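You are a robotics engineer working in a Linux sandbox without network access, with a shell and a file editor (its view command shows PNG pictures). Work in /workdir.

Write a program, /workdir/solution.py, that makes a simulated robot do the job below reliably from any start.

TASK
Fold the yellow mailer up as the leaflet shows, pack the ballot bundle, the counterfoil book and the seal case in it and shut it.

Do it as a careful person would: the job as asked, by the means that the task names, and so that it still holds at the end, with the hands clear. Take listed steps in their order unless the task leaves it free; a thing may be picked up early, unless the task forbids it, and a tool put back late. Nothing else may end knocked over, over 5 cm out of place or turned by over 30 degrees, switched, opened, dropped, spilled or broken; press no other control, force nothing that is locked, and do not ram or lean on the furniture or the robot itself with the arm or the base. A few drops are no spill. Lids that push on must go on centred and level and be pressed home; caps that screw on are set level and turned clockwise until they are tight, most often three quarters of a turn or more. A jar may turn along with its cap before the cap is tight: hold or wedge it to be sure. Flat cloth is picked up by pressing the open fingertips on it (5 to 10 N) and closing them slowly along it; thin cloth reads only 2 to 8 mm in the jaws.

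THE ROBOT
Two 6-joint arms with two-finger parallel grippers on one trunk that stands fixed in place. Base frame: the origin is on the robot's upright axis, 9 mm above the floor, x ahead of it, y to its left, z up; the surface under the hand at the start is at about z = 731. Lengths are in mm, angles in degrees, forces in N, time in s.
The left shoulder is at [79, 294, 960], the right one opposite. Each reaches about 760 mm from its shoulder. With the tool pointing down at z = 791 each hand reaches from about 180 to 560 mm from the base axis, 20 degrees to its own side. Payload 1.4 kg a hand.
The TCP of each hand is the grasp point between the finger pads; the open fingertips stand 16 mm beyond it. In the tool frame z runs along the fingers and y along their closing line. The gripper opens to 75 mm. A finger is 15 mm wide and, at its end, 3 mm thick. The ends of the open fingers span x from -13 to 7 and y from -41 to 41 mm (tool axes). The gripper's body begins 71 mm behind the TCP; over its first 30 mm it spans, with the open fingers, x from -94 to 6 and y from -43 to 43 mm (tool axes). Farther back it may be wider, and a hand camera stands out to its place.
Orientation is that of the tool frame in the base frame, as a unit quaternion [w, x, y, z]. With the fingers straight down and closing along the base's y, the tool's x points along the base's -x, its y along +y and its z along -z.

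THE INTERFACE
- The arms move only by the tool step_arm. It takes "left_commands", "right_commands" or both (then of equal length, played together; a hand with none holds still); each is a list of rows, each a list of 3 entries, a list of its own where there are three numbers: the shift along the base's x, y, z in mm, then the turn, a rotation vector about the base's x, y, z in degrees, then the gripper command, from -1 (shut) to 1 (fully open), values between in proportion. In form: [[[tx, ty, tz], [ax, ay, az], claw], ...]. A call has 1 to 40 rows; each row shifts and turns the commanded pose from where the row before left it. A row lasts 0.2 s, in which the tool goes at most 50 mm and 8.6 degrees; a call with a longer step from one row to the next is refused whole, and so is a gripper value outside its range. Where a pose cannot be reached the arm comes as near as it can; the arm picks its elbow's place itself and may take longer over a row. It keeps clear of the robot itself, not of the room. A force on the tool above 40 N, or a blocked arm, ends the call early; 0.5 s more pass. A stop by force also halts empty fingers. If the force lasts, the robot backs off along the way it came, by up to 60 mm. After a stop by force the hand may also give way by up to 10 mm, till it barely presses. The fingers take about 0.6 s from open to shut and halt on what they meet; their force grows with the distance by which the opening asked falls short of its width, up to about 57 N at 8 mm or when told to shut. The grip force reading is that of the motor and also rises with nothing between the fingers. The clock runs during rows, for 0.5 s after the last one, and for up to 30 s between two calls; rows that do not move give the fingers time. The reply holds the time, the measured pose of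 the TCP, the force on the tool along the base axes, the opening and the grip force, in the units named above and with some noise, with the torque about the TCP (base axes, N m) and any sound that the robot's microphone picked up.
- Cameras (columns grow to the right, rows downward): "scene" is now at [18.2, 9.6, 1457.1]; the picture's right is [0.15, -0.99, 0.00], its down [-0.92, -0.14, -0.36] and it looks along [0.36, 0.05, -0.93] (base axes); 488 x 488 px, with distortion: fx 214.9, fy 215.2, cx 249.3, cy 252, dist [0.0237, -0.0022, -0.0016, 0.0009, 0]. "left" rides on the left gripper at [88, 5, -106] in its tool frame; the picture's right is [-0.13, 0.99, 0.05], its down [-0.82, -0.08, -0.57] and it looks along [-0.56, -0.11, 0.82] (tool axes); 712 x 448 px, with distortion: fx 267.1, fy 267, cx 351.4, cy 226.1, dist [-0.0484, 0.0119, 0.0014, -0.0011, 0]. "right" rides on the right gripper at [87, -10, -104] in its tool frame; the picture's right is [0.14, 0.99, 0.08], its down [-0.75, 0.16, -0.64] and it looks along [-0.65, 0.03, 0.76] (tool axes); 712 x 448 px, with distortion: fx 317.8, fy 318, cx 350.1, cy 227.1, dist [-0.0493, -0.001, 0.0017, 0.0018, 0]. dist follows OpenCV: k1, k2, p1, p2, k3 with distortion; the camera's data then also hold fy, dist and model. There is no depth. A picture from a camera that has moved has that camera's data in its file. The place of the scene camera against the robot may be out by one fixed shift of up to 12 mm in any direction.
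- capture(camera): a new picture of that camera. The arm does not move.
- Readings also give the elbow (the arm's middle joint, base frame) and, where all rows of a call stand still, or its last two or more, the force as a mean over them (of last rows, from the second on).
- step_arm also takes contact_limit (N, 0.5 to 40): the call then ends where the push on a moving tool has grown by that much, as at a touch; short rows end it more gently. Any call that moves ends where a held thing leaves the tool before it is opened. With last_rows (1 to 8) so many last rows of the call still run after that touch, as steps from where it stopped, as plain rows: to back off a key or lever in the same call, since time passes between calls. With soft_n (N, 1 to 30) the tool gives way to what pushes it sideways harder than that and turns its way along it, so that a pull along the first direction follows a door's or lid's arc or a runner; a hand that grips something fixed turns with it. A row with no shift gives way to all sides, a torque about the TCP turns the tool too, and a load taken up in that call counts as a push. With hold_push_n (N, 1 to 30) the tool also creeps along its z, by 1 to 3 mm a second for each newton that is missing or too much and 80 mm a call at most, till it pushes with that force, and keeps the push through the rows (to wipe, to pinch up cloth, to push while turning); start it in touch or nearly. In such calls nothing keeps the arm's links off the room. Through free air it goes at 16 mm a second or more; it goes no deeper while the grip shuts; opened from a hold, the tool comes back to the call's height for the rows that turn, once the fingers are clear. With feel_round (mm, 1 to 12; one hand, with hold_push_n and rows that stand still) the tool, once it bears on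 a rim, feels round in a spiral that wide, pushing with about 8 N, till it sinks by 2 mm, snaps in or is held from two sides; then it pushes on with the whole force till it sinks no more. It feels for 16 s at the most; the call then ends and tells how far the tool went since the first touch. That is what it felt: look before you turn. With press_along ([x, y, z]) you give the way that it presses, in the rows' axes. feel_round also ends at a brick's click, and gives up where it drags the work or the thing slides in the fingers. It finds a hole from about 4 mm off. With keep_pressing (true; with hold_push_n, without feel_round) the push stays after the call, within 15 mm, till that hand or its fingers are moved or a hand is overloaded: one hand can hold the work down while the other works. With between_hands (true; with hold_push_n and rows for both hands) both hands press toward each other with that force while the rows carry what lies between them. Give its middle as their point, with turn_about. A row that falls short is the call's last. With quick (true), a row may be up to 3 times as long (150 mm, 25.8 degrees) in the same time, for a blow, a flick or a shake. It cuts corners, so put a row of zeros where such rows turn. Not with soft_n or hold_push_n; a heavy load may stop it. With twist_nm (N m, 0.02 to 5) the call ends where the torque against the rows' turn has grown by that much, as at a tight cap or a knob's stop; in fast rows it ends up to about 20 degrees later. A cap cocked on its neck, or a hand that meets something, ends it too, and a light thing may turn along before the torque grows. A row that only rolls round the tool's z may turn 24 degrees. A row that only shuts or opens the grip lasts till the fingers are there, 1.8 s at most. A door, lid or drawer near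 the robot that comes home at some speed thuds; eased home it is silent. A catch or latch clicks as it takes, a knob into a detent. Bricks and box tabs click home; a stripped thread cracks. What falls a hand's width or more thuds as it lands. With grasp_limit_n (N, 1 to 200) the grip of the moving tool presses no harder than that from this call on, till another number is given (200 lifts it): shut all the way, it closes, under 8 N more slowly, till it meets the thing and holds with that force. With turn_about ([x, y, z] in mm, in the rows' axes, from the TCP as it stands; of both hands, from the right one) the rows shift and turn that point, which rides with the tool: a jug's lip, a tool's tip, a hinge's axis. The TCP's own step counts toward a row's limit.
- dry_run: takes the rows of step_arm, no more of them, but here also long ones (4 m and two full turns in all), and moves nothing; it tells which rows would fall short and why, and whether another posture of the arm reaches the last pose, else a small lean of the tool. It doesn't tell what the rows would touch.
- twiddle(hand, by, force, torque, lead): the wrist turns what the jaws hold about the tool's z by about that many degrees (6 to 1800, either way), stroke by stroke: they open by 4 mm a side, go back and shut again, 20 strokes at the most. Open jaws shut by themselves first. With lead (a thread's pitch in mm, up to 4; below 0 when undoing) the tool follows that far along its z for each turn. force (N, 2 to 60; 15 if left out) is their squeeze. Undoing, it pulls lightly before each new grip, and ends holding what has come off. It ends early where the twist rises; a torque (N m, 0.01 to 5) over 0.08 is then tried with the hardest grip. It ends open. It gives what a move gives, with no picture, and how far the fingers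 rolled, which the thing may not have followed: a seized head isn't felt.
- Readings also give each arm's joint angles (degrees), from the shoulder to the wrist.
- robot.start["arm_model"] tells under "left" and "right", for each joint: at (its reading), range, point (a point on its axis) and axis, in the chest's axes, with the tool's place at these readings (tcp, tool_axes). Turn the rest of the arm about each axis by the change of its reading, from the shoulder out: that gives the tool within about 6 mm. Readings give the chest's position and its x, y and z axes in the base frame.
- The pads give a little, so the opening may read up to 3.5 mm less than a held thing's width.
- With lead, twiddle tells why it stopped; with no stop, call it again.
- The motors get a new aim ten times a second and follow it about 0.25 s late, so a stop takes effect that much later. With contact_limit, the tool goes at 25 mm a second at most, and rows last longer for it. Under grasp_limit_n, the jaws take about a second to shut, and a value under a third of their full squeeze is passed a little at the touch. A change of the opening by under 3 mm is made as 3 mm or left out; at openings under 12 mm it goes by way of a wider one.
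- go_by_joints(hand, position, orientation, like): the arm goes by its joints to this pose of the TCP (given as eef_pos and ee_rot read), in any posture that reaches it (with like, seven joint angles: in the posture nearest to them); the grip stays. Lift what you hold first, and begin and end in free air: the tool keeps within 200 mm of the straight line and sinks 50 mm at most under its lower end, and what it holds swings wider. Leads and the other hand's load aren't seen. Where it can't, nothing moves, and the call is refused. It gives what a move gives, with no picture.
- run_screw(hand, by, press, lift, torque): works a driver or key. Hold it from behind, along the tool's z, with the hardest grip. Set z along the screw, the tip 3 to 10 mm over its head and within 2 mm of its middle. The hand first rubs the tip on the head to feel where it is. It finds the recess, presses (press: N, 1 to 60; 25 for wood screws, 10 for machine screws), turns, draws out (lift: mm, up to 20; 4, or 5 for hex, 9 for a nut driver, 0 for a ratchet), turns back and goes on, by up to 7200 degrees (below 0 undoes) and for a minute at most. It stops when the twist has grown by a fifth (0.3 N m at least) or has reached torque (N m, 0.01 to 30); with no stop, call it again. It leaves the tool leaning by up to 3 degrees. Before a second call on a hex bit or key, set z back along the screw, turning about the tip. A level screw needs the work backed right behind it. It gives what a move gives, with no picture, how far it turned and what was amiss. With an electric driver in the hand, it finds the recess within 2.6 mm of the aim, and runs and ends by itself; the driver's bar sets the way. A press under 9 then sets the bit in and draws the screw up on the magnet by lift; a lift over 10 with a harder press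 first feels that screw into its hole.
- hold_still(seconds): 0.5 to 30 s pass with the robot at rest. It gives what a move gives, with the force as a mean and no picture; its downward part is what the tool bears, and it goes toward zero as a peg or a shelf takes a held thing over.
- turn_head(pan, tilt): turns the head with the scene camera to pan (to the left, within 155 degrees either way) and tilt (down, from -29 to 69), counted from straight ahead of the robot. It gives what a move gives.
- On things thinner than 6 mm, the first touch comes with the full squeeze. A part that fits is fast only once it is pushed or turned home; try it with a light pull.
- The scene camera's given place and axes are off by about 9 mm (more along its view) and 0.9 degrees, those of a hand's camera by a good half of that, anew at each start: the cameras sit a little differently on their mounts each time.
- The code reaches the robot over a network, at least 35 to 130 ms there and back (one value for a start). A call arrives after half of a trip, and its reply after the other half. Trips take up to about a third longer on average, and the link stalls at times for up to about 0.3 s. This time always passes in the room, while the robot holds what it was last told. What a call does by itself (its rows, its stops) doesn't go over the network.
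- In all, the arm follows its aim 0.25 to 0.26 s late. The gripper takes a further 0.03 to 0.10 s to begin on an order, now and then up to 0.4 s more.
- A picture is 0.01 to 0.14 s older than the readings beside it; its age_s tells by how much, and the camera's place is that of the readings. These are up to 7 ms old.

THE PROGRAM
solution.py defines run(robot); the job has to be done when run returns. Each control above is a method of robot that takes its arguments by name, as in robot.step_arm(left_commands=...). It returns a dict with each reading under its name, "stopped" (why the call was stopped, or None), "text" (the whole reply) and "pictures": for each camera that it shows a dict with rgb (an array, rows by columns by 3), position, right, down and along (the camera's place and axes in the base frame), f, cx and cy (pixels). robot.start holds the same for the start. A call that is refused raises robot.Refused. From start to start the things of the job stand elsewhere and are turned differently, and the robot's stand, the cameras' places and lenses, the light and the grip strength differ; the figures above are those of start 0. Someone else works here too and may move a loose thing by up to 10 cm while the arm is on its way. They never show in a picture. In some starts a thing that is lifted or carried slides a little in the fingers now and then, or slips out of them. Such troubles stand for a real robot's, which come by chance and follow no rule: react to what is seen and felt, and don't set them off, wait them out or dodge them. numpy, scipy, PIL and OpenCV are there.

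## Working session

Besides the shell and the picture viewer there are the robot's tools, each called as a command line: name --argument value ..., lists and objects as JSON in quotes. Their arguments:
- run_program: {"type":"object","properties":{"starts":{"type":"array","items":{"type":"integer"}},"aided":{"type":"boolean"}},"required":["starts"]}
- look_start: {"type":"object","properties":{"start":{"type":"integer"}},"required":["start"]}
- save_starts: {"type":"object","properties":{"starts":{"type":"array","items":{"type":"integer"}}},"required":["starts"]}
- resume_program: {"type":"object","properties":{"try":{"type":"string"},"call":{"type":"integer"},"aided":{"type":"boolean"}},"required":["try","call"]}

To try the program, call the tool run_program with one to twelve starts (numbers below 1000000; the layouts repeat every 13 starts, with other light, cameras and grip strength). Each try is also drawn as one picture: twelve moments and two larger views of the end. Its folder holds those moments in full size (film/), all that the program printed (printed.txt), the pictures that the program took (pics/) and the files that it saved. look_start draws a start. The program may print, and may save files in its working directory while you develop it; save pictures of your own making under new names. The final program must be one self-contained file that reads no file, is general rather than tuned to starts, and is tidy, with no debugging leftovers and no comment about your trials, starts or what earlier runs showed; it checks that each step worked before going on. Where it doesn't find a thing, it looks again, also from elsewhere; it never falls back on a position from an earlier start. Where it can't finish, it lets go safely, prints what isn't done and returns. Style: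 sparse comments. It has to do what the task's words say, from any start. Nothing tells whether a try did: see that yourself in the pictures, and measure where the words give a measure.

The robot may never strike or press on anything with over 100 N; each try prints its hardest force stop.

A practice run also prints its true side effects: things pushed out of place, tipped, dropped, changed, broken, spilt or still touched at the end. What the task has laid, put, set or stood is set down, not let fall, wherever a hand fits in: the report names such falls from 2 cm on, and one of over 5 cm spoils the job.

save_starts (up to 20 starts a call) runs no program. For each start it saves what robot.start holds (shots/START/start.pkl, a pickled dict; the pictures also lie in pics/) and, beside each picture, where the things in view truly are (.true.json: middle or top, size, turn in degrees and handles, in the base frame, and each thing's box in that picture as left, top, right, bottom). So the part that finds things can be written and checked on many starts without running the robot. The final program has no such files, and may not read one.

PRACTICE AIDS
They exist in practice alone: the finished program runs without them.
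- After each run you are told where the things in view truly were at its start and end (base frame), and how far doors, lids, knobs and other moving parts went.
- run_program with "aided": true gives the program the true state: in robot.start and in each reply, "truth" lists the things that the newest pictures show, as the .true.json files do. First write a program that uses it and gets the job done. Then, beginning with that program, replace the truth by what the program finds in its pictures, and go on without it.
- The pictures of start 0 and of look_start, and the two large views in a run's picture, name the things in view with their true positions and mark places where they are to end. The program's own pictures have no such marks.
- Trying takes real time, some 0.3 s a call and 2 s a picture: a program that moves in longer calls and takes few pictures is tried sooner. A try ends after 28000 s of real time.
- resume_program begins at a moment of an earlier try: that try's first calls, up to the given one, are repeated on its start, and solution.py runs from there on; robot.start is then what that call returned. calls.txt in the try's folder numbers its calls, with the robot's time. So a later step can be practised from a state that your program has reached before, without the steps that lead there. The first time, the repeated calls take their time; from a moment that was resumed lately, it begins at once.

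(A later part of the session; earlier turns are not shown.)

```bash
cd /workdir && wc -l src/*.py && cat src/job.py
```

```text
  141 src/arms.py
   94 src/base.py
  110 src/cam.py
   86 src/card.py
  109 src/dev.py
  202 src/dev0.py
  140 src/eyes.py
   79 src/items.py
  469 src/job.py
  170 src/kin.py
  247 src/pack.py
 1847 total


ERECT = {name: 90.0 * (name not in ("lid", "tuck") and "wing" not in name) for name in CREASES}
PIVOT = vec(60, 0, 0)


def under_lid(angle, v=106, r=150, push=(0, 0), hinge=66.5, behind=0):
    """The fingertip from the side behind the lid, which is turned like a page; push is across and along it."""
    out, normal = vec(cos(angle), 0, sin(angle)), vec(-sin(angle), 0, cos(angle))
    tip = vec(hinge, v, 0) + (r + 66.5 - hinge) * out - behind * normal
    dip, = lookup(tip[2], (5, 33), (55, 8)) if angle < 60 else lookup(angle, (60, 8), (90, 15), (165, 45))
    slant, = lookup(angle, (0, 20), (30, 15), (90, 12), (165, -10))
    way = vec(cos(dip) * sin(slant), -cos(dip) * cos(slant), -sin(dip))
    return pointing(tip, way, force=push[0] * normal - push[1] * out)


def behind_lid(angle, r, push=(0, 0)):
    return under_lid(angle, 65, r, push, behind=4)


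def on_side_wall(u, z, lean=30, grip=0, push=0):
    return aim([u, 104.7, z], 0, lean, 0, grip, force=[0, 0, -push])


def with_lid(step, angle):
    return step.within(about([66.5, 0, 72.8], [0, -angle, 0]))


def on_lid(angle, push=0, gap=2):
    return aim(with_lid(aim([66.5 + gap, 45, 158]), angle).tip, 43, 0, -70, force=[0, 0, -push])


class Job(Packer):
    """Folds the mailer, step by step."""

    def calibrate(self, frame, *aims):
        views = [self.scene]
        for step in aims:
            self.go(BOTH, step.but(grip=75), frame=frame, rest=1)
            views += self.capture(*SIDE)
        self.box.fit(views, (50, 40, 30, 20, 12, 8, 5, 3, 3), learn=True)
        return views

    def look_around(self):
        self.go(BOTH, ASIDE)
        self.arms.reply = self.robot.turn_head(pan=0, tilt=62)
        self.box.search(*self.capture("scene"))
        self.box.fit([self.scene], (20, 12, 8))
        self.calibrate(pose([400, 0, self.table]), aim([-30, 230, 150], 30, 15), aim([-40, 150, 90], 30, 25, -90),
                       aim([-70, 130, 130], 10, 10, -30), aim([20, 190, 140], 55, -3, 88))
        self.top, self.leaflet = map_table(self.scene, self.box.frame, self.box.fold)
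        for name in ITEMS:
            self.locate(name)

    def refine(self):
        views = self.calibrate(self.box.frame, aim([-25, 140, 40], 8, 8), aim([0, 150, 90], 30, 25, -90),
                               aim([110, 160, 70], 55, 5, -35), aim([-30, 170, 70], 40, 10, 80))
        for hand in SIDE:
            self.box.fit_fingertips([view for view in views if view.camera == hand])
        self.survey()

    def station(self, x):
        """The most central pose at this distance in which the mailer keeps clear of the leaflet."""
        clear = distance(self.leaflet)
        frames = [pose([x, y, self.box.frame[2, 3]], rz(y / 15)) for y in sorted(range(-100, 101, 10), key=abs)]
        return max(frames, key=lambda frame: min(clear[shadow(frame, self.box.fold)].min(), 12))

    def route(self, goal):
        """Poses through which the blank can be slid and turned to a goal."""
        start, clear = self.box.frame, distance(self.leaflet)

        def strokes(*stops):
            frames = []
            for A, B in zip(stops, stops[1:]):
                count = int(max(abs(heading(inv(A) @ B)) / 42, norm(B[:3, 3] - A[:3, 3]) / 170)) + 1
                frames += [blend(A @ pose(PIVOT), B @ pose(PIVOT), (k + 1) / count) @ pose(-PIVOT) for k in range(count)]
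            return frames

        def turned_at(x, y):
            return strokes(start, *[pose([x, y, T[2, 3]], T[:3, :3]) @ pose(-PIVOT) for T in (start, goal)], goal)

        if abs(heading(inv(start) @ goal)) < 42:
            return strokes(start, goal)
        centres = sorted(((x, y) for x in (450, 430, 410) for y in range(-60, 121, 20)),
                         key=lambda c: np.hypot(c[0] - 450, c[1]))
        return turned_at(*max(centres, key=lambda c: min(values_at(clear, c), 305)))

    def stroke(self, goal):
        """Slides the blank under two fingertips."""
        start = self.box.frame
        middle = heading(blend(start, goal, 0.5))
        grab, span = (pose([-5, 0, 0]), 195) if abs(middle) < 20 else (pose([5, 0, 0], rz(-middle)), 120)
        frames = start @ grab, goal @ grab
        fingers = {hand: max((aim([0, span, 0], 14, lean).of(hand) for lean in (10, 20, 0, 30, -10)), key=lambda a: min(
            ease(hand, *[a.but([0, 0, z]).within(T) for T in frames for z in (0, 70)]), 20)) for hand in SIDE}
        begin, end = ({hand: a.within(frame) for hand, a in fingers.items()} for frame in frames)
        way = {hand: end[hand].tip - begin[hand].tip for hand in SIDE}
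        self.arms.move({hand: [a.but([0, 0, 80]), a.but([0, 0, 40])] for hand, a in begin.items()}, rest=1)
        if self.box.agreement(self.capture("left")[0]) < 0.5:
            raise Trouble("the mailer has moved")
        self.arms.move({hand: [a.but([0, 0, 10]), a.but([0, 0, 1], force=[0, 0, -7])] for hand, a in begin.items()}, mm=10)
        due = {hand: self.arms.at(hand)[:3, 3] + way[hand] for hand in SIDE}
        self.arms.move({hand: [a.but([0, 0, 1], force=3 * unit(way[hand]) - [0, 0, 7])] for hand, a in end.items()},
                       mm=8, deg=3)
        self.arms.move({hand: [a.but(np.clip(due[hand] - self.arms.at(hand)[:3, 3], -25, 25) * [1, 1, 0], force=a.force)]
                        for hand, a in self.arms.aim.items()}, mm=8)
        self.arms.move({hand: [a.but([0, 0, 2]), a.but([0, 0, 70])] for hand, a in end.items()}, mm=15)
        self.box.frame = goal

    def is_at(self, x, leeway=1.0):
        off = inv(self.station(x)) @ self.box.frame
        return (abs(vec(*off[:2, 3], heading(off))) < leeway * vec(10, 14, 4)).all()

    def slide(self, x):
        self.attempt("slide the mailer", lambda: self.stroke(self.next_stroke(self.station(x))), lambda: self.is_at(x),
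                     tries=20)

    def next_stroke(self, goal):
        frames = self.route(goal)
        step = inv(self.box.frame) @ frames[0]
        return frames[1 if len(frames) > 1 and norm(apply(step, PIVOT) - PIVOT) < 40 and abs(heading(step)) < 5 else 0]

    def clear_space(self):
        stops = [self.box.frame, *self.route(self.station(360)), self.station(405)]
        self.swept = np.any([shadow(blend(A, B, s), self.box.fold) for A, B in zip(stops, stops[1:])
                             for s in np.linspace(0, 1, 7)], 0)
        zones = [(-60, 60, 250, 400), (170, 300, 100, 325), (-60, 60, -300, -250)]
        self.elbowroom = cover([apply(self.station(x), [[a, c, 0], [b, c, 0], [b, d, 0], [a, d, 0]])
                                for (a, b, c, d), x in zip(zones, (395, 360, 405))])
        taken, obstacles = distance(self.swept | self.elbowroom) < 4, standing(pose([410, 0, self.table]), ERECT)
        for name in sorted(ITEMS, key=lambda item: -abs(self.items[item][1, 3])):
            first = self.items[name]
            if values_at(taken, footprint(name, first)).any() or not best_grasp(first, obstacles):
                parked = []
                self.attempt(f"put the {name} aside", lambda: parked.append(self.park(name, obstacles)), lambda: parked)

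    def pin(self, hand, spot, push, *approach):
        """Holds the mailer down with a fingertip."""
        self.go(hand, *[spot.but(shift) for shift in approach or [(0, 0, 70)]], spot.but([0, 0, 9]))
        self.go(hand, spot.but(force=[0, 0, -push]), mm=5, rest=1)
        self.glance(OTHER[hand])

    def lift_wing(self):
        """Bends the left wing up by its edge, so that a finger can get under the lid."""
        def at_edge(angle, push=6.0, lift=0.0):
            return aim([210, 96.7 + 64 * cos(angle), level + 64 * sin(angle)], 12, 14, 0, 20, 1,
                       rx(angle) @ [0, -push, lift])

        self.slide(360)
        self.pin("right", aim([180, 45, 1], 25, 20, 20), 9)
        beside = aim([210, 171, -7], 12, 14, 0, 20, 1)
        self.go("left", beside.but([0, 4, 47]), beside.but([0, 1, 15]))
        self.go("left", beside, mm=4)
        level = self.miss("left")[2] - 7
        self.go("left", at_edge(0).but([0, 10, 0], force=[0, 0, -1.5]), at_edge(0, 2.5, -1.5), at_edge(0, 6.7, -1.5), mm=4)
        self.go("left", at_edge(0), at_edge(14, 6, 1.4), at_edge(28, 6, 2.1), at_edge(41, 5.5, 3), at_edge(55, 5, 3),
                mm=6, rest=1)
        self.leave("left", [0, 8, 1], [0, 16, 3], [0, 30, 5])
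        self.leave("right", [0, 0, 60])

    def reach_under_lid(self):
        self.go("left", under_lid(1, 190).but([0, 0, 50]), under_lid(1, 180).but([0, 0, 10]))
        self.go("left", under_lid(1, 175), under_lid(1), mm=8)

    def crease_front(self):
        """Turns the whole blank about the front crease, after which the front wall stays a little raised."""
        self.slide(360)
        self.pin("right", pointing([-85, 10, 1], [0.1, -0.4, -1], [-0.3, 1, 0]), 12)
        self.reach_under_lid()
        self.go("left", *[under_lid(a, push=(1, 0), hinge=-66.5) for a in (4, 10, 20, 30, 45, 60, 70)], mm=15)
        self.go("left", *[under_lid(a, hinge=-66.5) for a in (45, 30, 15, 8, 4)],
                *[under_lid(2, v) for v in (106, 130, 180)], under_lid(2, 190).but([0, 0, 50]), mm=20)
        self.leave("right", [0, 0, 80])

    def raise_front(self):
        def outside(angle, push=0):
            out, normal = vec(-cos(angle), 0, sin(angle)), vec(sin(angle), 0, cos(angle))
            r, gap, tilt, lean, rise = lookup(angle, (20, 67, 13, 30, 29, 50), (50, 62, 9, 30, 33, 25),
                                              (80, 58, 2, 30, 35, 0), (120, 60, 2, 30, 35, -40), (150, 60, 2, 25, 35, -80))
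            return aim(vec(-66.5, 28, 0) + r * out - gap * normal, tilt, lean, -90, 36 if angle < 135 else 24, -1,
                       push * vec(cos(rise), 0, sin(rise)))

        self.slide(410)
        self.pin("right", aim([75, 30, 1], 35, 0, 0), 15, [-30, 100, 115], [-20, 0, 105])
        start = self.box.fold["front"]
        before = aim([-81 - 73 * cos(start), 28, 65 * sin(start)], 30, 18, -90, 36, -1)
        self.go("left", before.but([0, 50, 60]), before)
        self.go("left", outside(start), mm=8)
        self.braced("left", *[outside(a, min(a / 12, 5)) for a in (35, 50, 70, 95, 115, 130) if a > start], share=0.8, mm=8)
        self.braced("left", outside(140, 8), outside(150, 13), outside(158, 17), share=0.5, mm=8, rest=7)
        self.braced("left", *[outside(a) for a in (135, 110, 85, 65)], mm=12)
        self.leave("left", [-10, 0, 60])
        self.leave("right", [-20, 0, 105], [-30, 100, 115])

    def crease_back(self):
        self.slide(360)
        self.pin("right", aim([15, 5, 1], 20, 8, -75), 12, [-30, 100, 115], [-20, 0, 105])
        self.reach_under_lid()
        self.braced("left", *[under_lid(a, push=(2, 0)) for a in (10, 20, 30, 45, 60, 75, 88)], mm=12)
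        self.braced("left", *[under_lid(a) for a in (60, 45, 30, 20)], mm=20)
        self.leave("right", [0, 0, 50], [0, 170, 90])
        self.leave("left", [0, 90, 0])

    def raise_back(self):
        def on_wall(angle, r, push=0):
            tip = vec(66.5 + r * cos(angle) + 4 * sin(angle), 50, r * sin(angle) - 4 * cos(angle))
            return pointing(tip, [-0.05, -0.6, -1], [-1, 0.3, 0], [-0.3 * push, 0, -push])

        self.slide(360)
        self.pin("right", pointing([10, 190, 1], [0.2, -0.45, -1], [-1, 0.3, 0]), 14)
        start = self.box.fold["back"] - 9
        self.go("left", under_lid(start, 200, 200), under_lid(start, 106, 200), behind_lid(start + 2, 200))
        self.go("left", *[behind_lid(angle, r, (1.5, 1.5)) for angle, r in (
            (45, 200), (60, 195), (75, 190), (90, 175), (105, 160), (120, 140), (128, 120)) if angle > start], mm=12)
        self.go("left", *[on_wall(a, 58, push) for a, push in ((132, 4), (142, 7), (152, 12), (158, 17))], mm=8, rest=5)
        self.go("left", on_wall(140, 58), on_wall(125, 65), behind_lid(110, 90), behind_lid(90, 100),
                behind_lid(70, 100), mm=12)
        self.leave("right", [-5, 20, 25], [-50, 60, 80])
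        self.go("left", aim([120, 130, 100], 70, 20), aim([110, 200, 100], 60, 25))

    def fold_ears(self, hand):
        def behind(end, angle, push=0, r=45, up=0):
            out, normal = vec(-end * sin(angle), cos(angle), 0), vec(-end * cos(angle), -sin(angle), 0)
            z, *attitude = lookup(angle, (20, 13, 35, 25, 80), (100, 18, 43, -8, 75)) if end < 0 else lookup(
                angle, (0, 20, 50, 0, -45), (50, 22, 60, 5, -25), (90, 24, 62, 15, -5), (125, 28, 58, 30, 15),
                (160, 32, 53, 38, 35))
            return aim(vec(end * 69, 105, z + up) + r * out - 6 * normal, *attitude, force=push * normal)

        self.slide(402)
        self.pin(OTHER[hand], aim([0, 46, 1], 20, 8, -75), 15, [-35, 100, 115], [-25, 0, 105])
        for end, name in ((1, hand + " back ear"), (-1, hand + " front ear")):
            start = min(self.box.fold[name], 0) - 20
            way = [(-20, 110, 60), (start + 4, 85, 12)] if end > 0 else [(start + 8, 48, 70), (start, 48, 45)]
            if self.box.fold[name] < 80:
                self.go(hand, *[behind(end, angle, 0, r, up) for angle, r, up in way], behind(end, start))
                self.braced(hand, *[behind(end, a, 1.5) for a in (-15, 0, 20, 40, 60, 90)],
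                            *[behind(end, a, 2.5) for a in (110, 130, 150, 168)], mm=8, rest=5)
                self.braced(hand, *[behind(end, a) for a in (140, 110, 80)], mm=12)
                self.leave(hand, [0, 70, 40])
        self.leave(OTHER[hand], [-25, 0, 105], [-35, 100, 115])

    def clamp(self, hand, grasp, approach, squeeze, thickness):
        """Holds the mailer by a wall."""
        self.go(hand, grasp.but(approach, 40), grasp.but(grip=40))
        self.go(hand, grasp.but(), grasp_limit_n=squeeze, rest=3)
        if abs(self.arms.opening(hand) - thickness) > 0.55 * thickness:
            raise Trouble("the wall is not between the fingers")

    def press_lid_forward(self, hand, r):
        start = self.box.fold["back"] - 15
        self.go(hand, aim([100, 220, r], 60, 25), under_lid(start, 190, r), behind_lid(start, r))
        self.go(hand, behind_lid(78, r, (1, 0)), behind_lid(92, r, (1.5, 0)), mm=10)

    def release_lid(self, hand, r):
        self.go(hand, behind_lid(75, r), behind_lid(65, r), mm=8)
        self.go(hand, under_lid(62, 180, r), aim([100, 210, r], 60, 25), HOME)

    def reach_under_side(self, hand, z):
        self.go(hand, aim([-25, 285, z + 35], 57, 10), aim([-25, 280, z], 57, 10))
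        self.go(hand, aim([-25, 235, z], 57, 10), mm=8)

    def roll_over(self, hand):
        """Raises a side wall with one finger and bends its inner half over the other finger."""
        def outside(angle):
            tilt, lean, grip = lookup(angle, (0, 57, 10, 0), (25, 75, 15, 0), (50, 75, 22, 0), (70, 75, 28, 31),
                                      (90, 65, 28, 62), (100, 60, 28, 62))
            return aim([0, 108.3 + 124 * cos(angle) + 3 * sin(angle), 124 * sin(angle)], tilt, lean, 0, grip, -1,
                       1.5 * vec(0, -sin(angle), cos(angle)))

        self.box.fold.update({hand + " outer": 8.0, hand + " top": 4.0, hand + " inner": 3.0})
        self.glance(*SIDE, creases=["back"])
        self.braced(hand, *[outside(a) for a in (10, 25, 40, 55, 70, 85, 95)], mm=10)
        self.braced(hand, *[self.rolling(a) for a in (30, 50, 75, 90, 105)], mm=8)

    @staticmethod
    def rolling(angle):
        v, z, tilt, lean, grip = lookup(angle, (20, 91, 124, 55, 27, 65), (50, 68, 112, 40, 27, 66), (75, 55, 93, 27, 27, 68),
                                        (90, 52, 79, 24, 27, 68), (110, 55, 60, 16, 28, 61), (135, 65, 41, 4, 30, 50),
                                        (160, 82, 28, -5, 33, 33), (180, 100, 24, -2, 33, 9))
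        force = 3.5 * vec(0, -cos(angle), -sin(angle)) if angle < 100 else vec(0, 0, -1.5)
        return aim([8, v, z], tilt, lean, 0, grip, -1, force)

    def roll_in(self, hand):
        self.go(hand, *[self.rolling(a) for a in (122, 135, 148, 160, 170, 180)], mm=4, rest=2, grasp_limit_n=200)

    def seat(self, hand):
        """Leans on the rolled wall, squeezes its tabs over their slots and lets them sink in till they click."""
        for push, squeeze in ((18, 14), (22, 14), (25, 20), (25, 11), (27, 25), (27, 14)):
            leaning = on_side_wall(12, 16, 33, 14).but(force=[0.13 * push, 0, -push])
            self.go(hand, leaning.but(grip=0, force=leaning.force), mm=5, rest=4, grasp_limit_n=squeeze)
            self.go(hand, leaning, rest=3)
            if self.arms.clicks:
                break
        else:
            self.go(hand, *[self.rolling(a).but() for a in (180, 160, 135, 110, 100)], mm=8)
            raise Trouble("the tabs do not click")
        self.box.fast |= {name for name in CREASES if hand in name and "wing" not in name}
        self.box.fold.update(dict.fromkeys(self.box.fast, 90.0), front=88.0, back=90.0)
        self.go(hand, on_side_wall(12, 19, 33, 14), on_side_wall(12, 19, 33, 30), on_side_wall(4, 45, 33, 30), mm=8)
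        self.go(hand, on_side_wall(-32, 110, 33, 30), HOME)

    def first_side(self):
        def on_front_wall(angle, push=0, tipped=0):
            step = aim([-66.5, 65, 45], 30, 0, -90, force=[0, 0, -push])
            return step.within(about([66.5, 0, 0], [0, tipped, 0]) @ about([-66.5, 0, 0], [0, angle - 90, 0]))

        self.slide(402)
        self.arms.clicks = 0
        self.clamp("right", on_front_wall(self.box.fold["front"]), [-5, 0, 60], 20, 3)
        self.go("right", on_front_wall(80, 6), on_front_wall(96, 8), on_front_wall(88, 8), mm=6)
        self.press_lid_forward("left", 100)
        self.release_lid("left", 100)
        self.go("right", on_front_wall(88), on_front_wall(88, -1, 6), on_front_wall(88, -1, 13), mm=6)
        self.reach_under_side("left", 4)
        self.go("right", on_front_wall(88), on_front_wall(88, 8), mm=6)
        self.box.fold["front"] = 88.0
        self.roll_over("left")
        self.leave("right", [0, 0, 70], grip=40)
        self.press_lid_forward("right", 130)
        self.roll_in("left")
        self.release_lid("right", 130)
        self.seat("left")

    def tow(self, hand, grasp, approach, thickness):
        """Holds the mailer by a wall and draws it to its station."""
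        self.clamp(hand, grasp, approach, 30, thickness)
        self.box.frame = self.station(410)
        self.go(hand, grasp, grasp.but(force=[0, 0, -4.5]), mm=8, deg=3, rest=1)
        self.glance(OTHER[hand], "scene")

    def hold_front_wall(self, hand):
        self.tow(hand, aim([-66.5, 55, 42], 35, 0, -90), [-10, 20, 63], 3)

    def hold_side_wall(self, hand, lean=31):
        self.centre()
        self.tow(hand, on_side_wall(-14, 44 + (lean - 31) / 2, lean), [10 - lean, 0, 65], 9)

    def centre(self):
        if not self.is_at(410, 2.2):
            hand = "left" if self.box.frame[1, 3] > 0 else "right"
            self.hold_front_wall(hand)
            self.leave(hand, [-15, 40, 50], [-30, 120, 70], grip=30)
            self.survey()

    def second_side(self):
        def holding(push, tipped=0):
            return hold.but(force=[0, 0, -push]).within(about([0, 110, 0], [-tipped, 0, 0]))

        self.hold_side_wall("left")
        self.arms.clicks, hold = 0, self.here("left")
        self.go("left", holding(2, 4), holding(2, 8), mm=6, deg=3)
        self.reach_under_side("right", 20)
        self.go("left", holding(2), holding(5), mm=6, deg=3)
        self.roll_over("right")
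        self.roll_in("right")
        self.seat("right")
        self.leave("left", [-15, 0, 50], [-35, 0, 70], grip=30)

    def load(self, name):
        self.centre()
        self.pack(name)

    def fold_wing(self, hand):
        def around(angle, push=0, ahead=0):
            grip, = lookup(angle, (95, 70), (120, 54), (150, 32), (175, 11))
            return aim([66.5 - ahead - 47 * sin(angle) + 3 * cos(angle), 96.7 + 47 * cos(angle) + 2 * sin(angle), 138],
                       55, -3, 88, grip, 1, [-0.7 * push * max(cos(angle), 0), -push * sin(angle), 0])

        if hand == "left":
            self.hold_side_wall("right")
        else:
            self.hold_front_wall("left")
        self.go(hand, around(-25).but([-50, 90, 0]), around(-25).but([0, 50, 0]), around(-25), grasp_limit_n=200)
        self.braced(hand, around(0), around(25, 1.2, 7), around(50, 2.4, 4),
                    *[around(a, 2.8) for a in (75, 95, 120, 150, 175)], mm=6, rest=8)
        self.go(hand, around(175).but(grip=60), rest=2)
        self.leave(hand, [-10, 80, 10], [-60, 170, 0])
        self.leave(OTHER[hand], [-15, 20, 50], [-35, 60, 75], grip=30)

    def crease_tuck(self):
        def pinching(lid, angle, grip=0, push=0):
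            step = aim([66.5, 40, 236], 45, 0, -90, grip).within(about([66.5, 0, 202.2], [0, -angle, 0]))
            return with_lid(step, lid).but(force=[push, 0, 0])

        self.hold_front_wall("left")
        start = pinching(self.box.fold["lid"], self.box.fold["tuck"], 50)
        self.go("right", start.but([-60, 190, -20]), start.but([0, 110, 0]), start)
        self.go("right", start.but(grip=0), grasp_limit_n=200, rest=3)
        self.braced("right", pinching(-3, 50, 0, 2), pinching(-12, 85, 0, 2.5), pinching(-24, 108, 0, 3), mm=8, rest=1)
        self.braced("right", pinching(-8, 70), pinching(0, 42), mm=8)
        self.go("right", pinching(0, 42, 30), rest=2)
        self.leave("right", [0, 85, 10], [-40, 190, 0])
        self.leave("left", [-15, 40, 50], [-30, 120, 70], grip=30)

    def span_tuck(self):
        """Bends the tuck far under and holds it so, with one finger on it and the other behind the lid."""
        def on_tuck(angle, push=0):
            grip, tilt = lookup(angle, (20, 70, 50), (95, 70, 39), (120, 50, 35), (135, 41, 35))
            return aim([66.5 - 48 * sin(angle) + 3 * cos(angle), 40, 202.2 + 48 * cos(angle) + 2 * sin(angle)],
                       tilt, 0, -90, grip, -1, [0.25 * push, 0, -push])

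        self.hold_side_wall("left", 45)
        self.go("right", on_tuck(20).but([-30, 170, -40]), on_tuck(20).but([0, 85, 0]), on_tuck(20), grasp_limit_n=200)
        self.braced("right", on_tuck(45), on_tuck(70, 2.5), on_tuck(95, 4), on_tuck(120, 3.5), on_tuck(135, 3), mm=6, rest=1)
        self.leave("left", [-25, 0, 40], [-45, 20, 60], grip=30)
        self.glance("left", "right", creases=["tuck"])
        if self.box.fold["tuck"] < 105:
            raise Trouble("the tuck has slipped from the fingers")

    def lower_lid(self):
        """The right hand steers the tuck in behind the front wall, and the left takes the lid over."""
        def lowered(angle):
            step = with_lid(aim([47, 40, 169], 35, -10 * min(angle / 45, 1), -90, 41), angle)
            return step.but(force=[-0.6 * sin(2 * angle), 0, -3])

        self.box.fast |= {"tuck", "left wing", "right wing"}
        self.box.fold.update(dict.fromkeys(self.box.fast, 90.0), lid=90.0)
        self.go("right", *[lowered(angle) for angle in (15, 30, 45, 58, 70)], mm=6)
        self.go("left", on_lid(70, gap=50).but([0, 100, 0]), on_lid(70, gap=30))
        self.go("left", on_lid(70, 3), mm=6)
        last = self.here("right")
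        self.go("right", last.but(grip=last.grip + 4), last.but(-60 * last.T[:3, 2], last.grip + 10), mm=8)
        self.go("right", HOME)

    def shut(self):
        self.span_tuck()
        self.lower_lid()
        self.go("left", on_lid(80, 4), on_lid(90, 4), on_lid(90, 10), mm=5, rest=2)
        self.go("left", on_lid(90), on_lid(90, gap=70), mm=8)

    def bend(self, act, least, *creases, also=(), tries=4):
        self.attempt("fold the " + " and the ".join(creases), act,
                     lambda: all(self.box.fold[crease] > least for crease in creases), *creases, *also, tries=tries)

    def steps(self):
        yield "find the things", self.look_around
        yield "clear a space", self.clear_space
        yield "lay the mailer straight", lambda: self.slide(360)
        yield "check the hands against the cameras", self.refine
        yield "lift a wing", lambda: self.bend(self.lift_wing, 8, "left wing", tries=10)
        yield "crease the front wall", lambda: self.bend(self.crease_front, 13, "front")
        yield "raise the front wall", lambda: self.bend(self.raise_front, 70, "front", also=("left front ear", "right front ear"))
        yield "crease the back wall", lambda: self.bend(self.crease_back, 18, "back")
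        yield "raise the back wall", lambda: self.bend(self.raise_back, 70, "back")
        for hand in ("right", "left"):
            yield f"fold the {hand} ears in", lambda h=hand: self.bend(
                lambda: self.fold_ears(h), 77, h + " back ear", h + " front ear", also=("front", "back"))
        for hand, act in (("left", self.first_side), ("right", self.second_side)):
            yield f"roll the {hand} wall in", lambda h=hand, a=act: self.attempt(
                f"latch the {h} wall", a, lambda: h + " inner" in self.box.fast, tries=1)
        for name in ITEMS:
            yield f"pack the {name}", lambda n=name: self.attempt(
                f"pack the {n}", lambda: self.load(n), lambda: self.is_packed(n), tries=6)
        for hand in SIDE:
            yield f"fold the {hand} wing", lambda h=hand: self.bend(lambda: self.fold_wing(h), 87, h + " wing")
        yield "fold the tuck", lambda: self.bend(self.crease_tuck, 28, "tuck")
        yield "shut the lid", lambda: self.bend(self.shut, 84, "lid")


def run(robot):
    job = Job(robot)
    steps = list(job.steps())
    for number, (_, step) in enumerate(steps):
        try:
            step()
        except (Trouble, robot.Refused) as trouble:
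            job.let_go()
            print(f"Stopped: {trouble}. Not done:", ", ".join(what for what, _ in steps[number:]))
            return
```

```bash
cd /workdir && cat src/arms.py src/base.py src/dev.py mk.sh o.sh tmp/ed.py
```

```text
OTHER = {"left": "right", "right": "left"}
TIP = vec(-1, 0, 15.5)
JOINT_LAG = vec(0.25, 0.9, 0.55, 0.3, 0.37, 0.35)
JOINT_STIFFNESS = vec(80, 80, 80, 10, 10, 10)


class Trouble(Exception):
    """A step cannot go on as planned."""


class Aim:
    """Pose of the point between the fingertips, the opening, and the force to put on what they touch."""

    def __init__(self, T, grip=0.0, force=(0, 0, 0)):
        self.T, self.tip, self.grip, self.force = T, T[:3, 3], grip, np.asarray(force, float)

    def within(self, frame):
        return Aim(frame @ self.T, self.grip, frame[:3, :3] @ self.force)

    def of(self, hand):
        return Aim(mirrored(self.T, SIDE[hand]), self.grip, self.force * [1, SIDE[hand], 1])

    def but(self, shift=(0, 0, 0), grip=None, force=(0, 0, 0)):
        return Aim(pose(shift) @ self.T, self.grip if grip is None else grip, force)

    def toward(self, goal, s):
        return Aim(blend(self.T, goal.T, s), self.grip + s * (goal.grip - self.grip),
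                   self.force + s * (goal.force - self.force))

    def joints(self, hand):
        return inverse(self.T @ pose(-TIP), SIDE[hand])


def aim(tip, tilt=0, lean=0, spin=0, grip=0.0, finger=0, force=(0, 0, 0)):
    """An aim for the left hand, tilted outward and leant toward the robot; finger puts one fingertip at tip."""
    R = rx(-tilt) @ ry(-lean) @ rz(spin) @ DOWN
    return Aim(pose(tip - R[:, 1] * finger * grip / 2, R), grip, force)


def pointing(tip, way, camera=(-1, 0, 0), force=(0, 0, 0)):
    z = unit(way)
    x = unit(camera - np.dot(camera, z) * z)
    return Aim(pose(tip, np.array([x, np.cross(z, x), z]).T), 0.0, force)


class Arms:
    """Leads the fingertips through aims, making up for the joints' offsets, lag and softness."""

    def __init__(self, robot, tracker):
        self.robot, self.tracker, self.reply, self.clicks = robot, tracker, robot.start, 0
        self.trend, self.sag = ({hand: np.zeros(6) for hand in SIDE} for _ in range(2))
        self.command, self.aim = {}, {}
        self.take_stock(*SIDE)

    def take_stock(self, *hands):
        for hand in hands:
            self.command[hand] = reading(self.reply, hand)
            self.aim[hand] = Aim(self.at(hand), np.clip(self.opening(hand), 0, 75))

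    def opening(self, hand):
        return self.reply[hand + "_opening"]

    def at(self, hand):
        errors, q = self.tracker.errors[hand], inverse(reading(self.reply, hand), SIDE[hand])[0]
        return pose(errors[12:]) @ forward(q + errors[:6], SIDE[hand]) @ pose(TIP)

    def rows(self, paths, mm, deg, rest):
        steps = {hand: [self.aim[hand]] for hand in paths}
        for goals in zip(*paths.values()):
            legs = [(steps[hand], steps[hand][-1], goal) for hand, goal in zip(paths, goals)]
            count = max(max(norm(b.tip - a.tip) / mm, norm(rotvec(b.T[:3, :3] @ a.T[:3, :3].T)) / deg,
                            norm(b.force - a.force) / 2, abs(b.grip - a.grip) / 25, 1) for _, a, b in legs)
            for path, a, b in legs:
                path += [a.toward(b, s) for s in np.linspace(0, 1, int(np.ceil(count)) + 1)[1:]]
        return {hand: path + path[-1:] * rest for hand, path in steps.items()}

    def commands(self, hand, path):
        """The pose to command for each aim, and how far beyond the aim it lies."""
        poses = [self.command[hand]]
        strain = [norm(poses[0][:3, 3] - self.reply[hand + "_eef_pos"])]
        joints = [step.but(-self.tracker.errors[hand][12:]).joints(hand)[0] for step in path]
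        for before, q, step in zip(joints, joints[1:], path[1:]):
            J = jacobian(q, SIDE[hand], step.tip)
            give = J.T @ step.force / 1000 / JOINT_STIFFNESS
            give /= max(1, norm(J @ give) / 80)
            self.trend[hand] = np.clip(self.trend[hand] + (q - before) / 0.25, -1, 1)
            lead = JOINT_LAG * self.trend[hand] - self.sag[hand] + np.degrees(give)
            q = np.clip(q - self.tracker.errors[hand][:6] + lead, *(LIMITS + [1, -1]).T)
            poses.append(forward(q, SIDE[hand]))
            strain.append(norm(J @ give))
        return poses, strain

    def move(self, paths, mm=30, deg=6, rest=0, **options):
        steps = self.rows(paths, mm, deg, rest)
        total = max(map(len, steps.values())) - 1
        poses, strain = {hand: [self.command[hand]] * (total + 1) for hand in SIDE}, {}
        for hand in SIDE:
            if hand in paths:
                poses[hand], strain[hand] = self.commands(hand, steps[hand])
            else:
                steps[hand] = [self.aim[hand]] * (total + 1)
        moving, end = list(paths), 0
        for _ in range(total + 5):
            # The robot takes a quickly growing strain for a blocked arm, so it is built up over several calls.
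            begin, end = end, end + 1
            while end < min(begin + 40, total) and all(s[end + 1] < max(42, s[begin] + 20) for s in strain.values()):
                end += 1
            rows = {}
            for hand in moving:
                way = [self.command[hand]] + poses[hand][begin + 1:end + 1]
                rows[hand + "_commands"] = [
                    [(B[:3, 3] - A[:3, 3]).tolist(), rotvec(B[:3, :3] @ A[:3, :3].T).tolist(), step.grip / 37.5 - 1]
                    for A, B, step in zip(way, way[1:], steps[hand][begin + 1:])]
            self.reply = self.robot.step_arm(quick=True, **rows, **options)
            text, moving, options = self.reply["text"], list(paths), {}
            self.clicks += sum(line.count("click") for line in text.splitlines() if line.startswith("heard"))
            if self.reply["stopped"]:
                self.take_stock(*SIDE)
                row = re.search(r"stopped in row (\d+).*left the tool", text)
                if not row:
                    raise Trouble(self.reply["stopped"])
                moving, end = list(SIDE), begin + int(row[1]) - 1
                continue
            short = dict(re.findall(r"(left|right) hand out of reach.*?row (\d+)", text))
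            end = min([end] + [begin + int(row) for row in short.values()])
            self.command = {hand: poses[hand][end] for hand in SIDE}
            self.aim = {hand: steps[hand][end] for hand in SIDE}
            if short:
                self.take_stock(*short)
                raise Trouble("a pose is out of reach")
            if end == total:
                return self.learn_sag(paths)
        raise Trouble("the move keeps being stopped")

    def learn_sag(self, paths):
        for hand, path in paths.items():
            miss = Aim(self.at(hand)).joints(hand)[0] - path[-1].joints(hand)[0]
            if not any(step.force.any() for step in path) and abs(miss).max() < 2:
                self.sag[hand] += 0.1 * miss


BOTH = "both"
HOME = aim([375, 250, 875], 30, 15)
ASIDE = aim([300, 480, 980], grip=75)
ROOM = np.eye(4)


class Worker:
    """Moves and looks in the mailer's frame. Aims are given for the left hand and mirrored for the right."""

    def __init__(self, robot):
        self.robot, self.box, self.scene = robot, Tracker(table=740), None
        self.arms = Arms(robot, self.box)

    def go(self, hand, *aims, frame=None, **options):
        abreast = pose([np.clip(self.box.frame[0, 3] - 440, -65, 0), 0, 0])
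        frames = [abreast if a in (HOME, ASIDE) else self.box.frame if frame is None else frame for a in aims]
        self.arms.move({h: [a.of(h).within(T) for a, T in zip(aims, frames)] for h in SIDE if hand in (h, BOTH)},
                       **options)

    def braced(self, hand, *aims, share=1.0, **options):
        """Moves one hand while the other, which holds the mailer, pushes against it."""
        path, hold = [a.of(hand).within(self.box.frame) for a in aims], self.arms.aim[OTHER[hand]]
        against = [hold.but(force=[*-share * a.force[:2], hold.force[2]]) for a in path]
        self.arms.move({hand: path, OTHER[hand]: against}, **options)

    def here(self, hand):
        return self.arms.aim[hand].within(inv(self.box.frame)).of(hand)

    def miss(self, hand):
        """How far the fingertips are from their aim."""
        return (self.arms.at(hand)[:3, 3] - self.arms.aim[hand].tip) @ self.box.frame[:3, :3] * [1, SIDE[hand], 1]

    def leave(self, hand, *shifts, grip=None):
        start = self.here(hand)
        self.go(hand, start.but(), start.but(grip=grip), *[start.but(shift, grip) for shift in shifts], HOME, mm=25)

    def capture(self, *cameras):
        views = [View(c, self.robot.capture(camera=c)["pictures"][c], self.arms.reply) for c in cameras]
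        for view in views:
            view.settle(self.box.errors)
            if view.camera == "scene":
                self.scene = view
        return views

    def glance(self, *cameras, creases=()):
        if self.box.follow(self.capture(*cameras), creases) < 0.6:
            raise Trouble("the mailer has moved")

    def find(self, views, creases=()):
        """Finds the mailer near where it was or anywhere else, and tells whether it is there."""
        before = self.box.frame, dict(self.box.fold)
        quality = self.box.follow(views, creases)
        if quality < 0.8:
            nearby = quality, self.box.frame, self.box.fold
            self.box.frame, self.box.fold = before
            self.box.search(self.scene)
            afar = self.box.follow(views, creases), self.box.frame, self.box.fold
            quality, self.box.frame, self.box.fold = max(nearby, afar, key=lambda fit: fit[0])
        return quality > 0.6

    def survey(self, *creases):
        """Finds the mailer's pose and the angles of these creases, from farther off if need be."""
        for outlook in (HOME, ASIDE, HOME):
            self.go(BOTH, outlook, rest=1)
            self.arms.take_stock(*[hand for hand in SIDE if norm(self.miss(hand)) > 15])
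            if self.find(self.capture(*CAMERAS), creases) and outlook is HOME:
                return
        raise Trouble("the mailer is not to be seen")

    def let_go(self):
        """Takes the push off, opens the fingers and draws both hands back and up."""
        for shift in (0, 50, None):
            for hand in SIDE:
                now = Aim(self.arms.at(hand), np.clip(self.arms.opening(hand) + 15 * (shift == 0), 0, 75))
                rise = max(self.box.frame[2, 3] + 130 - now.tip[2], 0)
                way = vec(0, 30 * SIDE[hand], rise) if shift is None else -shift * now.T[:3, 2]
                with suppress(Trouble, self.robot.Refused):
                    self.arms.move({hand: [now.but(way)]}, mm=15, rest=1)

    def attempt(self, what, act, done, *creases, tries=4):
        """Repeats an action until its result is seen."""
        for _ in range(tries):
            if done():
                return
            try:
                act()
            except (Trouble, self.robot.Refused) as trouble:
                print(f"{what}: {trouble}")
                self.let_go()
            self.survey(*creases)
        if not done():
            raise Trouble(f"could not {what}")


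# ---- development only ----
import pickle, time, sys, glob, copy, traceback, inspect, hashlib
np.set_printoptions(precision=1, suppress=True, linewidth=200)
_out = []
def say(*a): _out.append(" ".join(f'{x:.1f}' if isinstance(x, float) else str(x) for x in a))
def print(*a): say('!!', *a)
def I(v): return '[' + ' '.join(str(int(round(x))) for x in v) + ']'
TN={'front':'front wall','back':'back wall','lid':'lid','tuck':'tuck flap'}
for _h in SIDE: TN.update({f'{_h} {a}':f'{_h} {b}' for a,b in(('front ear','front ear'),('back ear','back ear'),('outer','outer wall'),('top','wall top'),('inner','inner wall'),('wing','lid wing'))})
def short(n): return n if n in('lid','tuck') else ''.join(w[0] for w in n.split())
class Spy:
    def __init__(s, robot):
        s.robot, s.start, s.Refused = robot, robot.start, robot.Refused
        s.log = []; s.last = robot.start; s.truth = {}; s.base = 0; s.note('start', {}, robot.start); s.told = {}
    def note(s, name, kw, r):
        if 'left_eef_pos' in r: s.last = {k: v for k, v in r.items() if k not in ('pictures', 'truth')}
        s.now = {t['name'].replace('yellow mailer ', ''): t for t in r.get('truth', [])}; s.truth.update(s.now)
        s.log.append(dict(call=name, kw=kw, reply=r, last=s.last, n=s.base + len(s.log)))
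        extra = [l for l in r['text'].split('\n') if l and not l.startswith(('t:', 'left_', 'right_', 'chest', 'head pan', 'left joints allow', 'right joints allow', 'stops so', 'taken'))]
        if extra and name != 'start': say('  >>', s.n, extra)
    @property
    def n(s): return s.base + len(s.log) - 1
    def __getattr__(s, name):
        def f(**kw):
            r = getattr(s.robot, name)(**kw); s.note(name, kw, r); return r
        return f
    def save(s):
        pickle.dump(s.log, open('log.pkl', 'wb')); open('out.txt', 'w').write('\n'.join(_out) + '\n')
STOP = 99; ONCE = False; SPLIT = 0
class Quit(Exception): pass
def state(job):
    d = {k: v for k, v in vars(job).items() if k not in ('robot', 'box', 'arms', 'scene') and not callable(v)}
    a = job.arms
    return copy.deepcopy(dict(job=d, box={k: v for k, v in vars(job.box).items() if not callable(v)}, scene=job.scene and vars(job.scene), trend=a.trend, sag=a.sag, command=a.command, aim={h: (x.T, x.grip, x.force) for h, x in a.aim.items()}))
def restore(job, m):
    vars(job).update({k: v for k, v in m['job'].items() if k != 'packed' or v}); vars(job.box).update(m['box']); job.scene = View.__new__(View); vars(job.scene).update(m['scene'])
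    a = job.arms; a.sag = m['sag']; a.trend, a.command, a.aim = m['trend'], m['command'], {h: Aim(*x) for h, x in m['aim'].items()}
def run(robot):
    spy = Spy(robot); job = Job(spy); job.gauge = np.eye(4); first = 0; marks = []; t0 = time.time()
    def true_frame():
        m = spy.truth.get('yellow mailer')
        return m and pose(m['centre'], rz(m['yaw'] + 90))
    def box():
        if 'yellow mailer' not in spy.now: return ''
        D = inv(job.box.frame) @ job.gauge @ true_frame(); t = spy.now['yellow mailer']['tilt']
        return f"box{I([*D[:2, 3], heading(D)])}" + (f't{t}' if t > 1 else '')
    def angles():
        o = []
        for k, n in TN.items():
            if n in spy.now and abs(spy.now[n]['now'] - spy.told.get(k, 0)) > 2.5: spy.told[k] = spy.now[n]['now']; o.append(f'{short(k)}={spy.told[k]:.0f}')
        return ' '.join(o)
    move0 = job.arms.move
    def move(paths, **kw):
        f = next(f for f in inspect.stack(0)[1:] if f.function not in ('go', 'braced', 'travel', 'step', 'move'))
        n = len(next(iter(paths.values())))
        if f.function in (SPLIT or ()) and n > 1:
            for i in range(n): move({h: p[i:i + 1] for h, p in paths.items()}, **dict(kw, rest=kw.get('rest', 0) * (i == n - 1)))
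            return
        try: move0(paths, **kw)
        finally:
            R = job.box.frame[:3, :3]
            spy.log[-1].update(aim={h: (a.T, a.grip, a.force) for h, a in job.arms.aim.items()}, at={h: job.arms.at(h) for h in SIDE}, B=job.box.frame, fn=f.function, hands=list(paths))
            say(' ', spy.n, f.function, *[f"{h[0]}{I(job.here(h).tip)}e{I(job.miss(h))}F{I(spy.last[h + '_ft_force'] @ R * [1, SIDE[h], 1])}g{job.arms.opening(h):.0f}" for h in paths], box(), angles())
    job.arms.move = move
    follow0 = job.box.follow
    def follow(views, creases=(), *a, **k):
        before = copy.deepcopy(dict(frame=job.box.frame, fold=job.box.fold, errors=job.box.errors, creases=creases, nv=len(views)))
        q = follow0(views, creases, *a, **k); spy.log[-1].setdefault('follow', []).append(dict(before, truth=dict(spy.truth), gauge=job.gauge))
        now = {}
        for e in spy.log[-len(views):]: now.update({t['name'].replace('yellow mailer ', ''): t for t in e['reply'].get('truth', [])})
        spy.now = now; F = job.box.frame
        say(' *', spy.n, f'see {q:.2f}', I([*F[:2, 3], heading(F)]), box(), *[f"{short(k)}={job.box.fold[k]:.0f}/{now.get(n, {}).get('now', np.nan):.0f}" for k, n in TN.items() if k in creases or n in now and abs(now[n]['now'] - job.box.fold[k]) > 4])
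        return q
    job.box.follow = follow
    spot0 = job.spot
    def spot(view, name, *a, **k):
        r = spot0(view, name, *a, **k); t = spy.truth.get(name); P = job.items.get(name)
        D = inv(job.gauge @ pose(t['centre'], rz(t['yaw']))) @ P if t and P is not None else np.eye(4)
        say(' *', spy.n, 'spot', view.camera, name, r, P is not None and I([*P[:2, 3], heading(P)]), 'err', I([*D[:2, 3], wrap(2 * heading(D)) / 2]))
        return r
    job.spot = spot
    if robot.start['t'] > 0:
        for f in sorted(glob.glob('/workdir/runs/*/marks.pkl'))[::-1]:
            hit = [m for m in pickle.load(open(f, 'rb')) if abs(m['t'] - robot.start['t']) < 1.5 and 'pos' in m and norm(vec(*m['pos']) - [*robot.start['left_eef_pos'], *robot.start['right_eef_pos']]) < 1.5]
            if hit: break
        m = hit[0]; restore(job, m); first = m['next']; spy.base = m['call']; spy.truth = dict(m['truth'], **spy.truth)
    if ONCE:
        attempt0 = job.attempt
        def attempt(what, *a, **k):
            if what.startswith(('fold', 'latch', 'pack')): k['tries'] = ONCE
            return attempt0(what, *a, **k)
        job.attempt = attempt
    try:
        for i, (what, step) in list(enumerate(job.steps()))[first:STOP]:
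            say('--', i, what); step()
            if i in (0, 3) and true_frame() is not None: job.gauge = job.box.frame @ inv(true_frame()); say('gauge', I(job.box.frame[:3, 3] - true_frame()[:3, 3]), job.box.errors['left'], job.box.errors['right'])
            job.arms.reply = spy.hold_still(seconds=0.5)
            marks.append(dict(state(job), t=spy.last['t'], pos=[*spy.last['left_eef_pos'], *spy.last['right_eef_pos']], next=i + 1, call=spy.n, truth=dict(spy.truth)))
            say('==', i, 'call', spy.n, f"t={spy.last['t']:.0f}")
        say('DONE')
    except Trouble as e:
        say('FAILED', i, what, e)
    except Exception:
        say('FAILED', traceback.format_exc())
    finally:
        spy.told = {}; spy.now = spy.truth; say('END', angles(), 'wall', round(time.time() - t0))
        if 'FAKE' not in globals(): spy.save(); pickle.dump(marks, open('marks.pkl', 'wb'))
#!/bin/bash
# mk.sh            -> final program;  mk.sh 'STOP=5'  -> development build with that extra line
cat src/{kin,card,cam,eyes,items,arms,base,pack,job}.py > solution.py
if [ $# -gt 0 ]; then cat src/dev.py >> solution.py; printf '%s\n' "$@" >> solution.py; fi
python3 -m py_compile solution.py
#!/bin/bash
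# o.sh run [from-step [to-step]] : condensed log
awk -v a=${2:-0} -v b=${3:-99} '/^-- /{s=$2} s>=a && s<=b || /^(FAILED|END|DONE)/' runs/$1/out.txt | grep -v "^  [0-9]* \(${SKIP:-leave\|survey\|calibrate\|pick\|put\|park\|locate\|stroke\|look_around\|pin}\)" | cut -c1-${W:-170}
def sub(f,a,b,n=1):
    f=f if '/' in f or '.' in f else f'src/{f}.py'
    s=open(f).read();assert s.count(a)==n,(f,a,s.count(a));open(f,'w').write(s.replace(a,b))
def cut(f,a,b,new):
    s=open(f'src/{f}.py').read();i=s.index(a);j=s.index(b,i) if b else len(s);open(f'src/{f}.py','w').write(s[:i]+new+s[j:])
```

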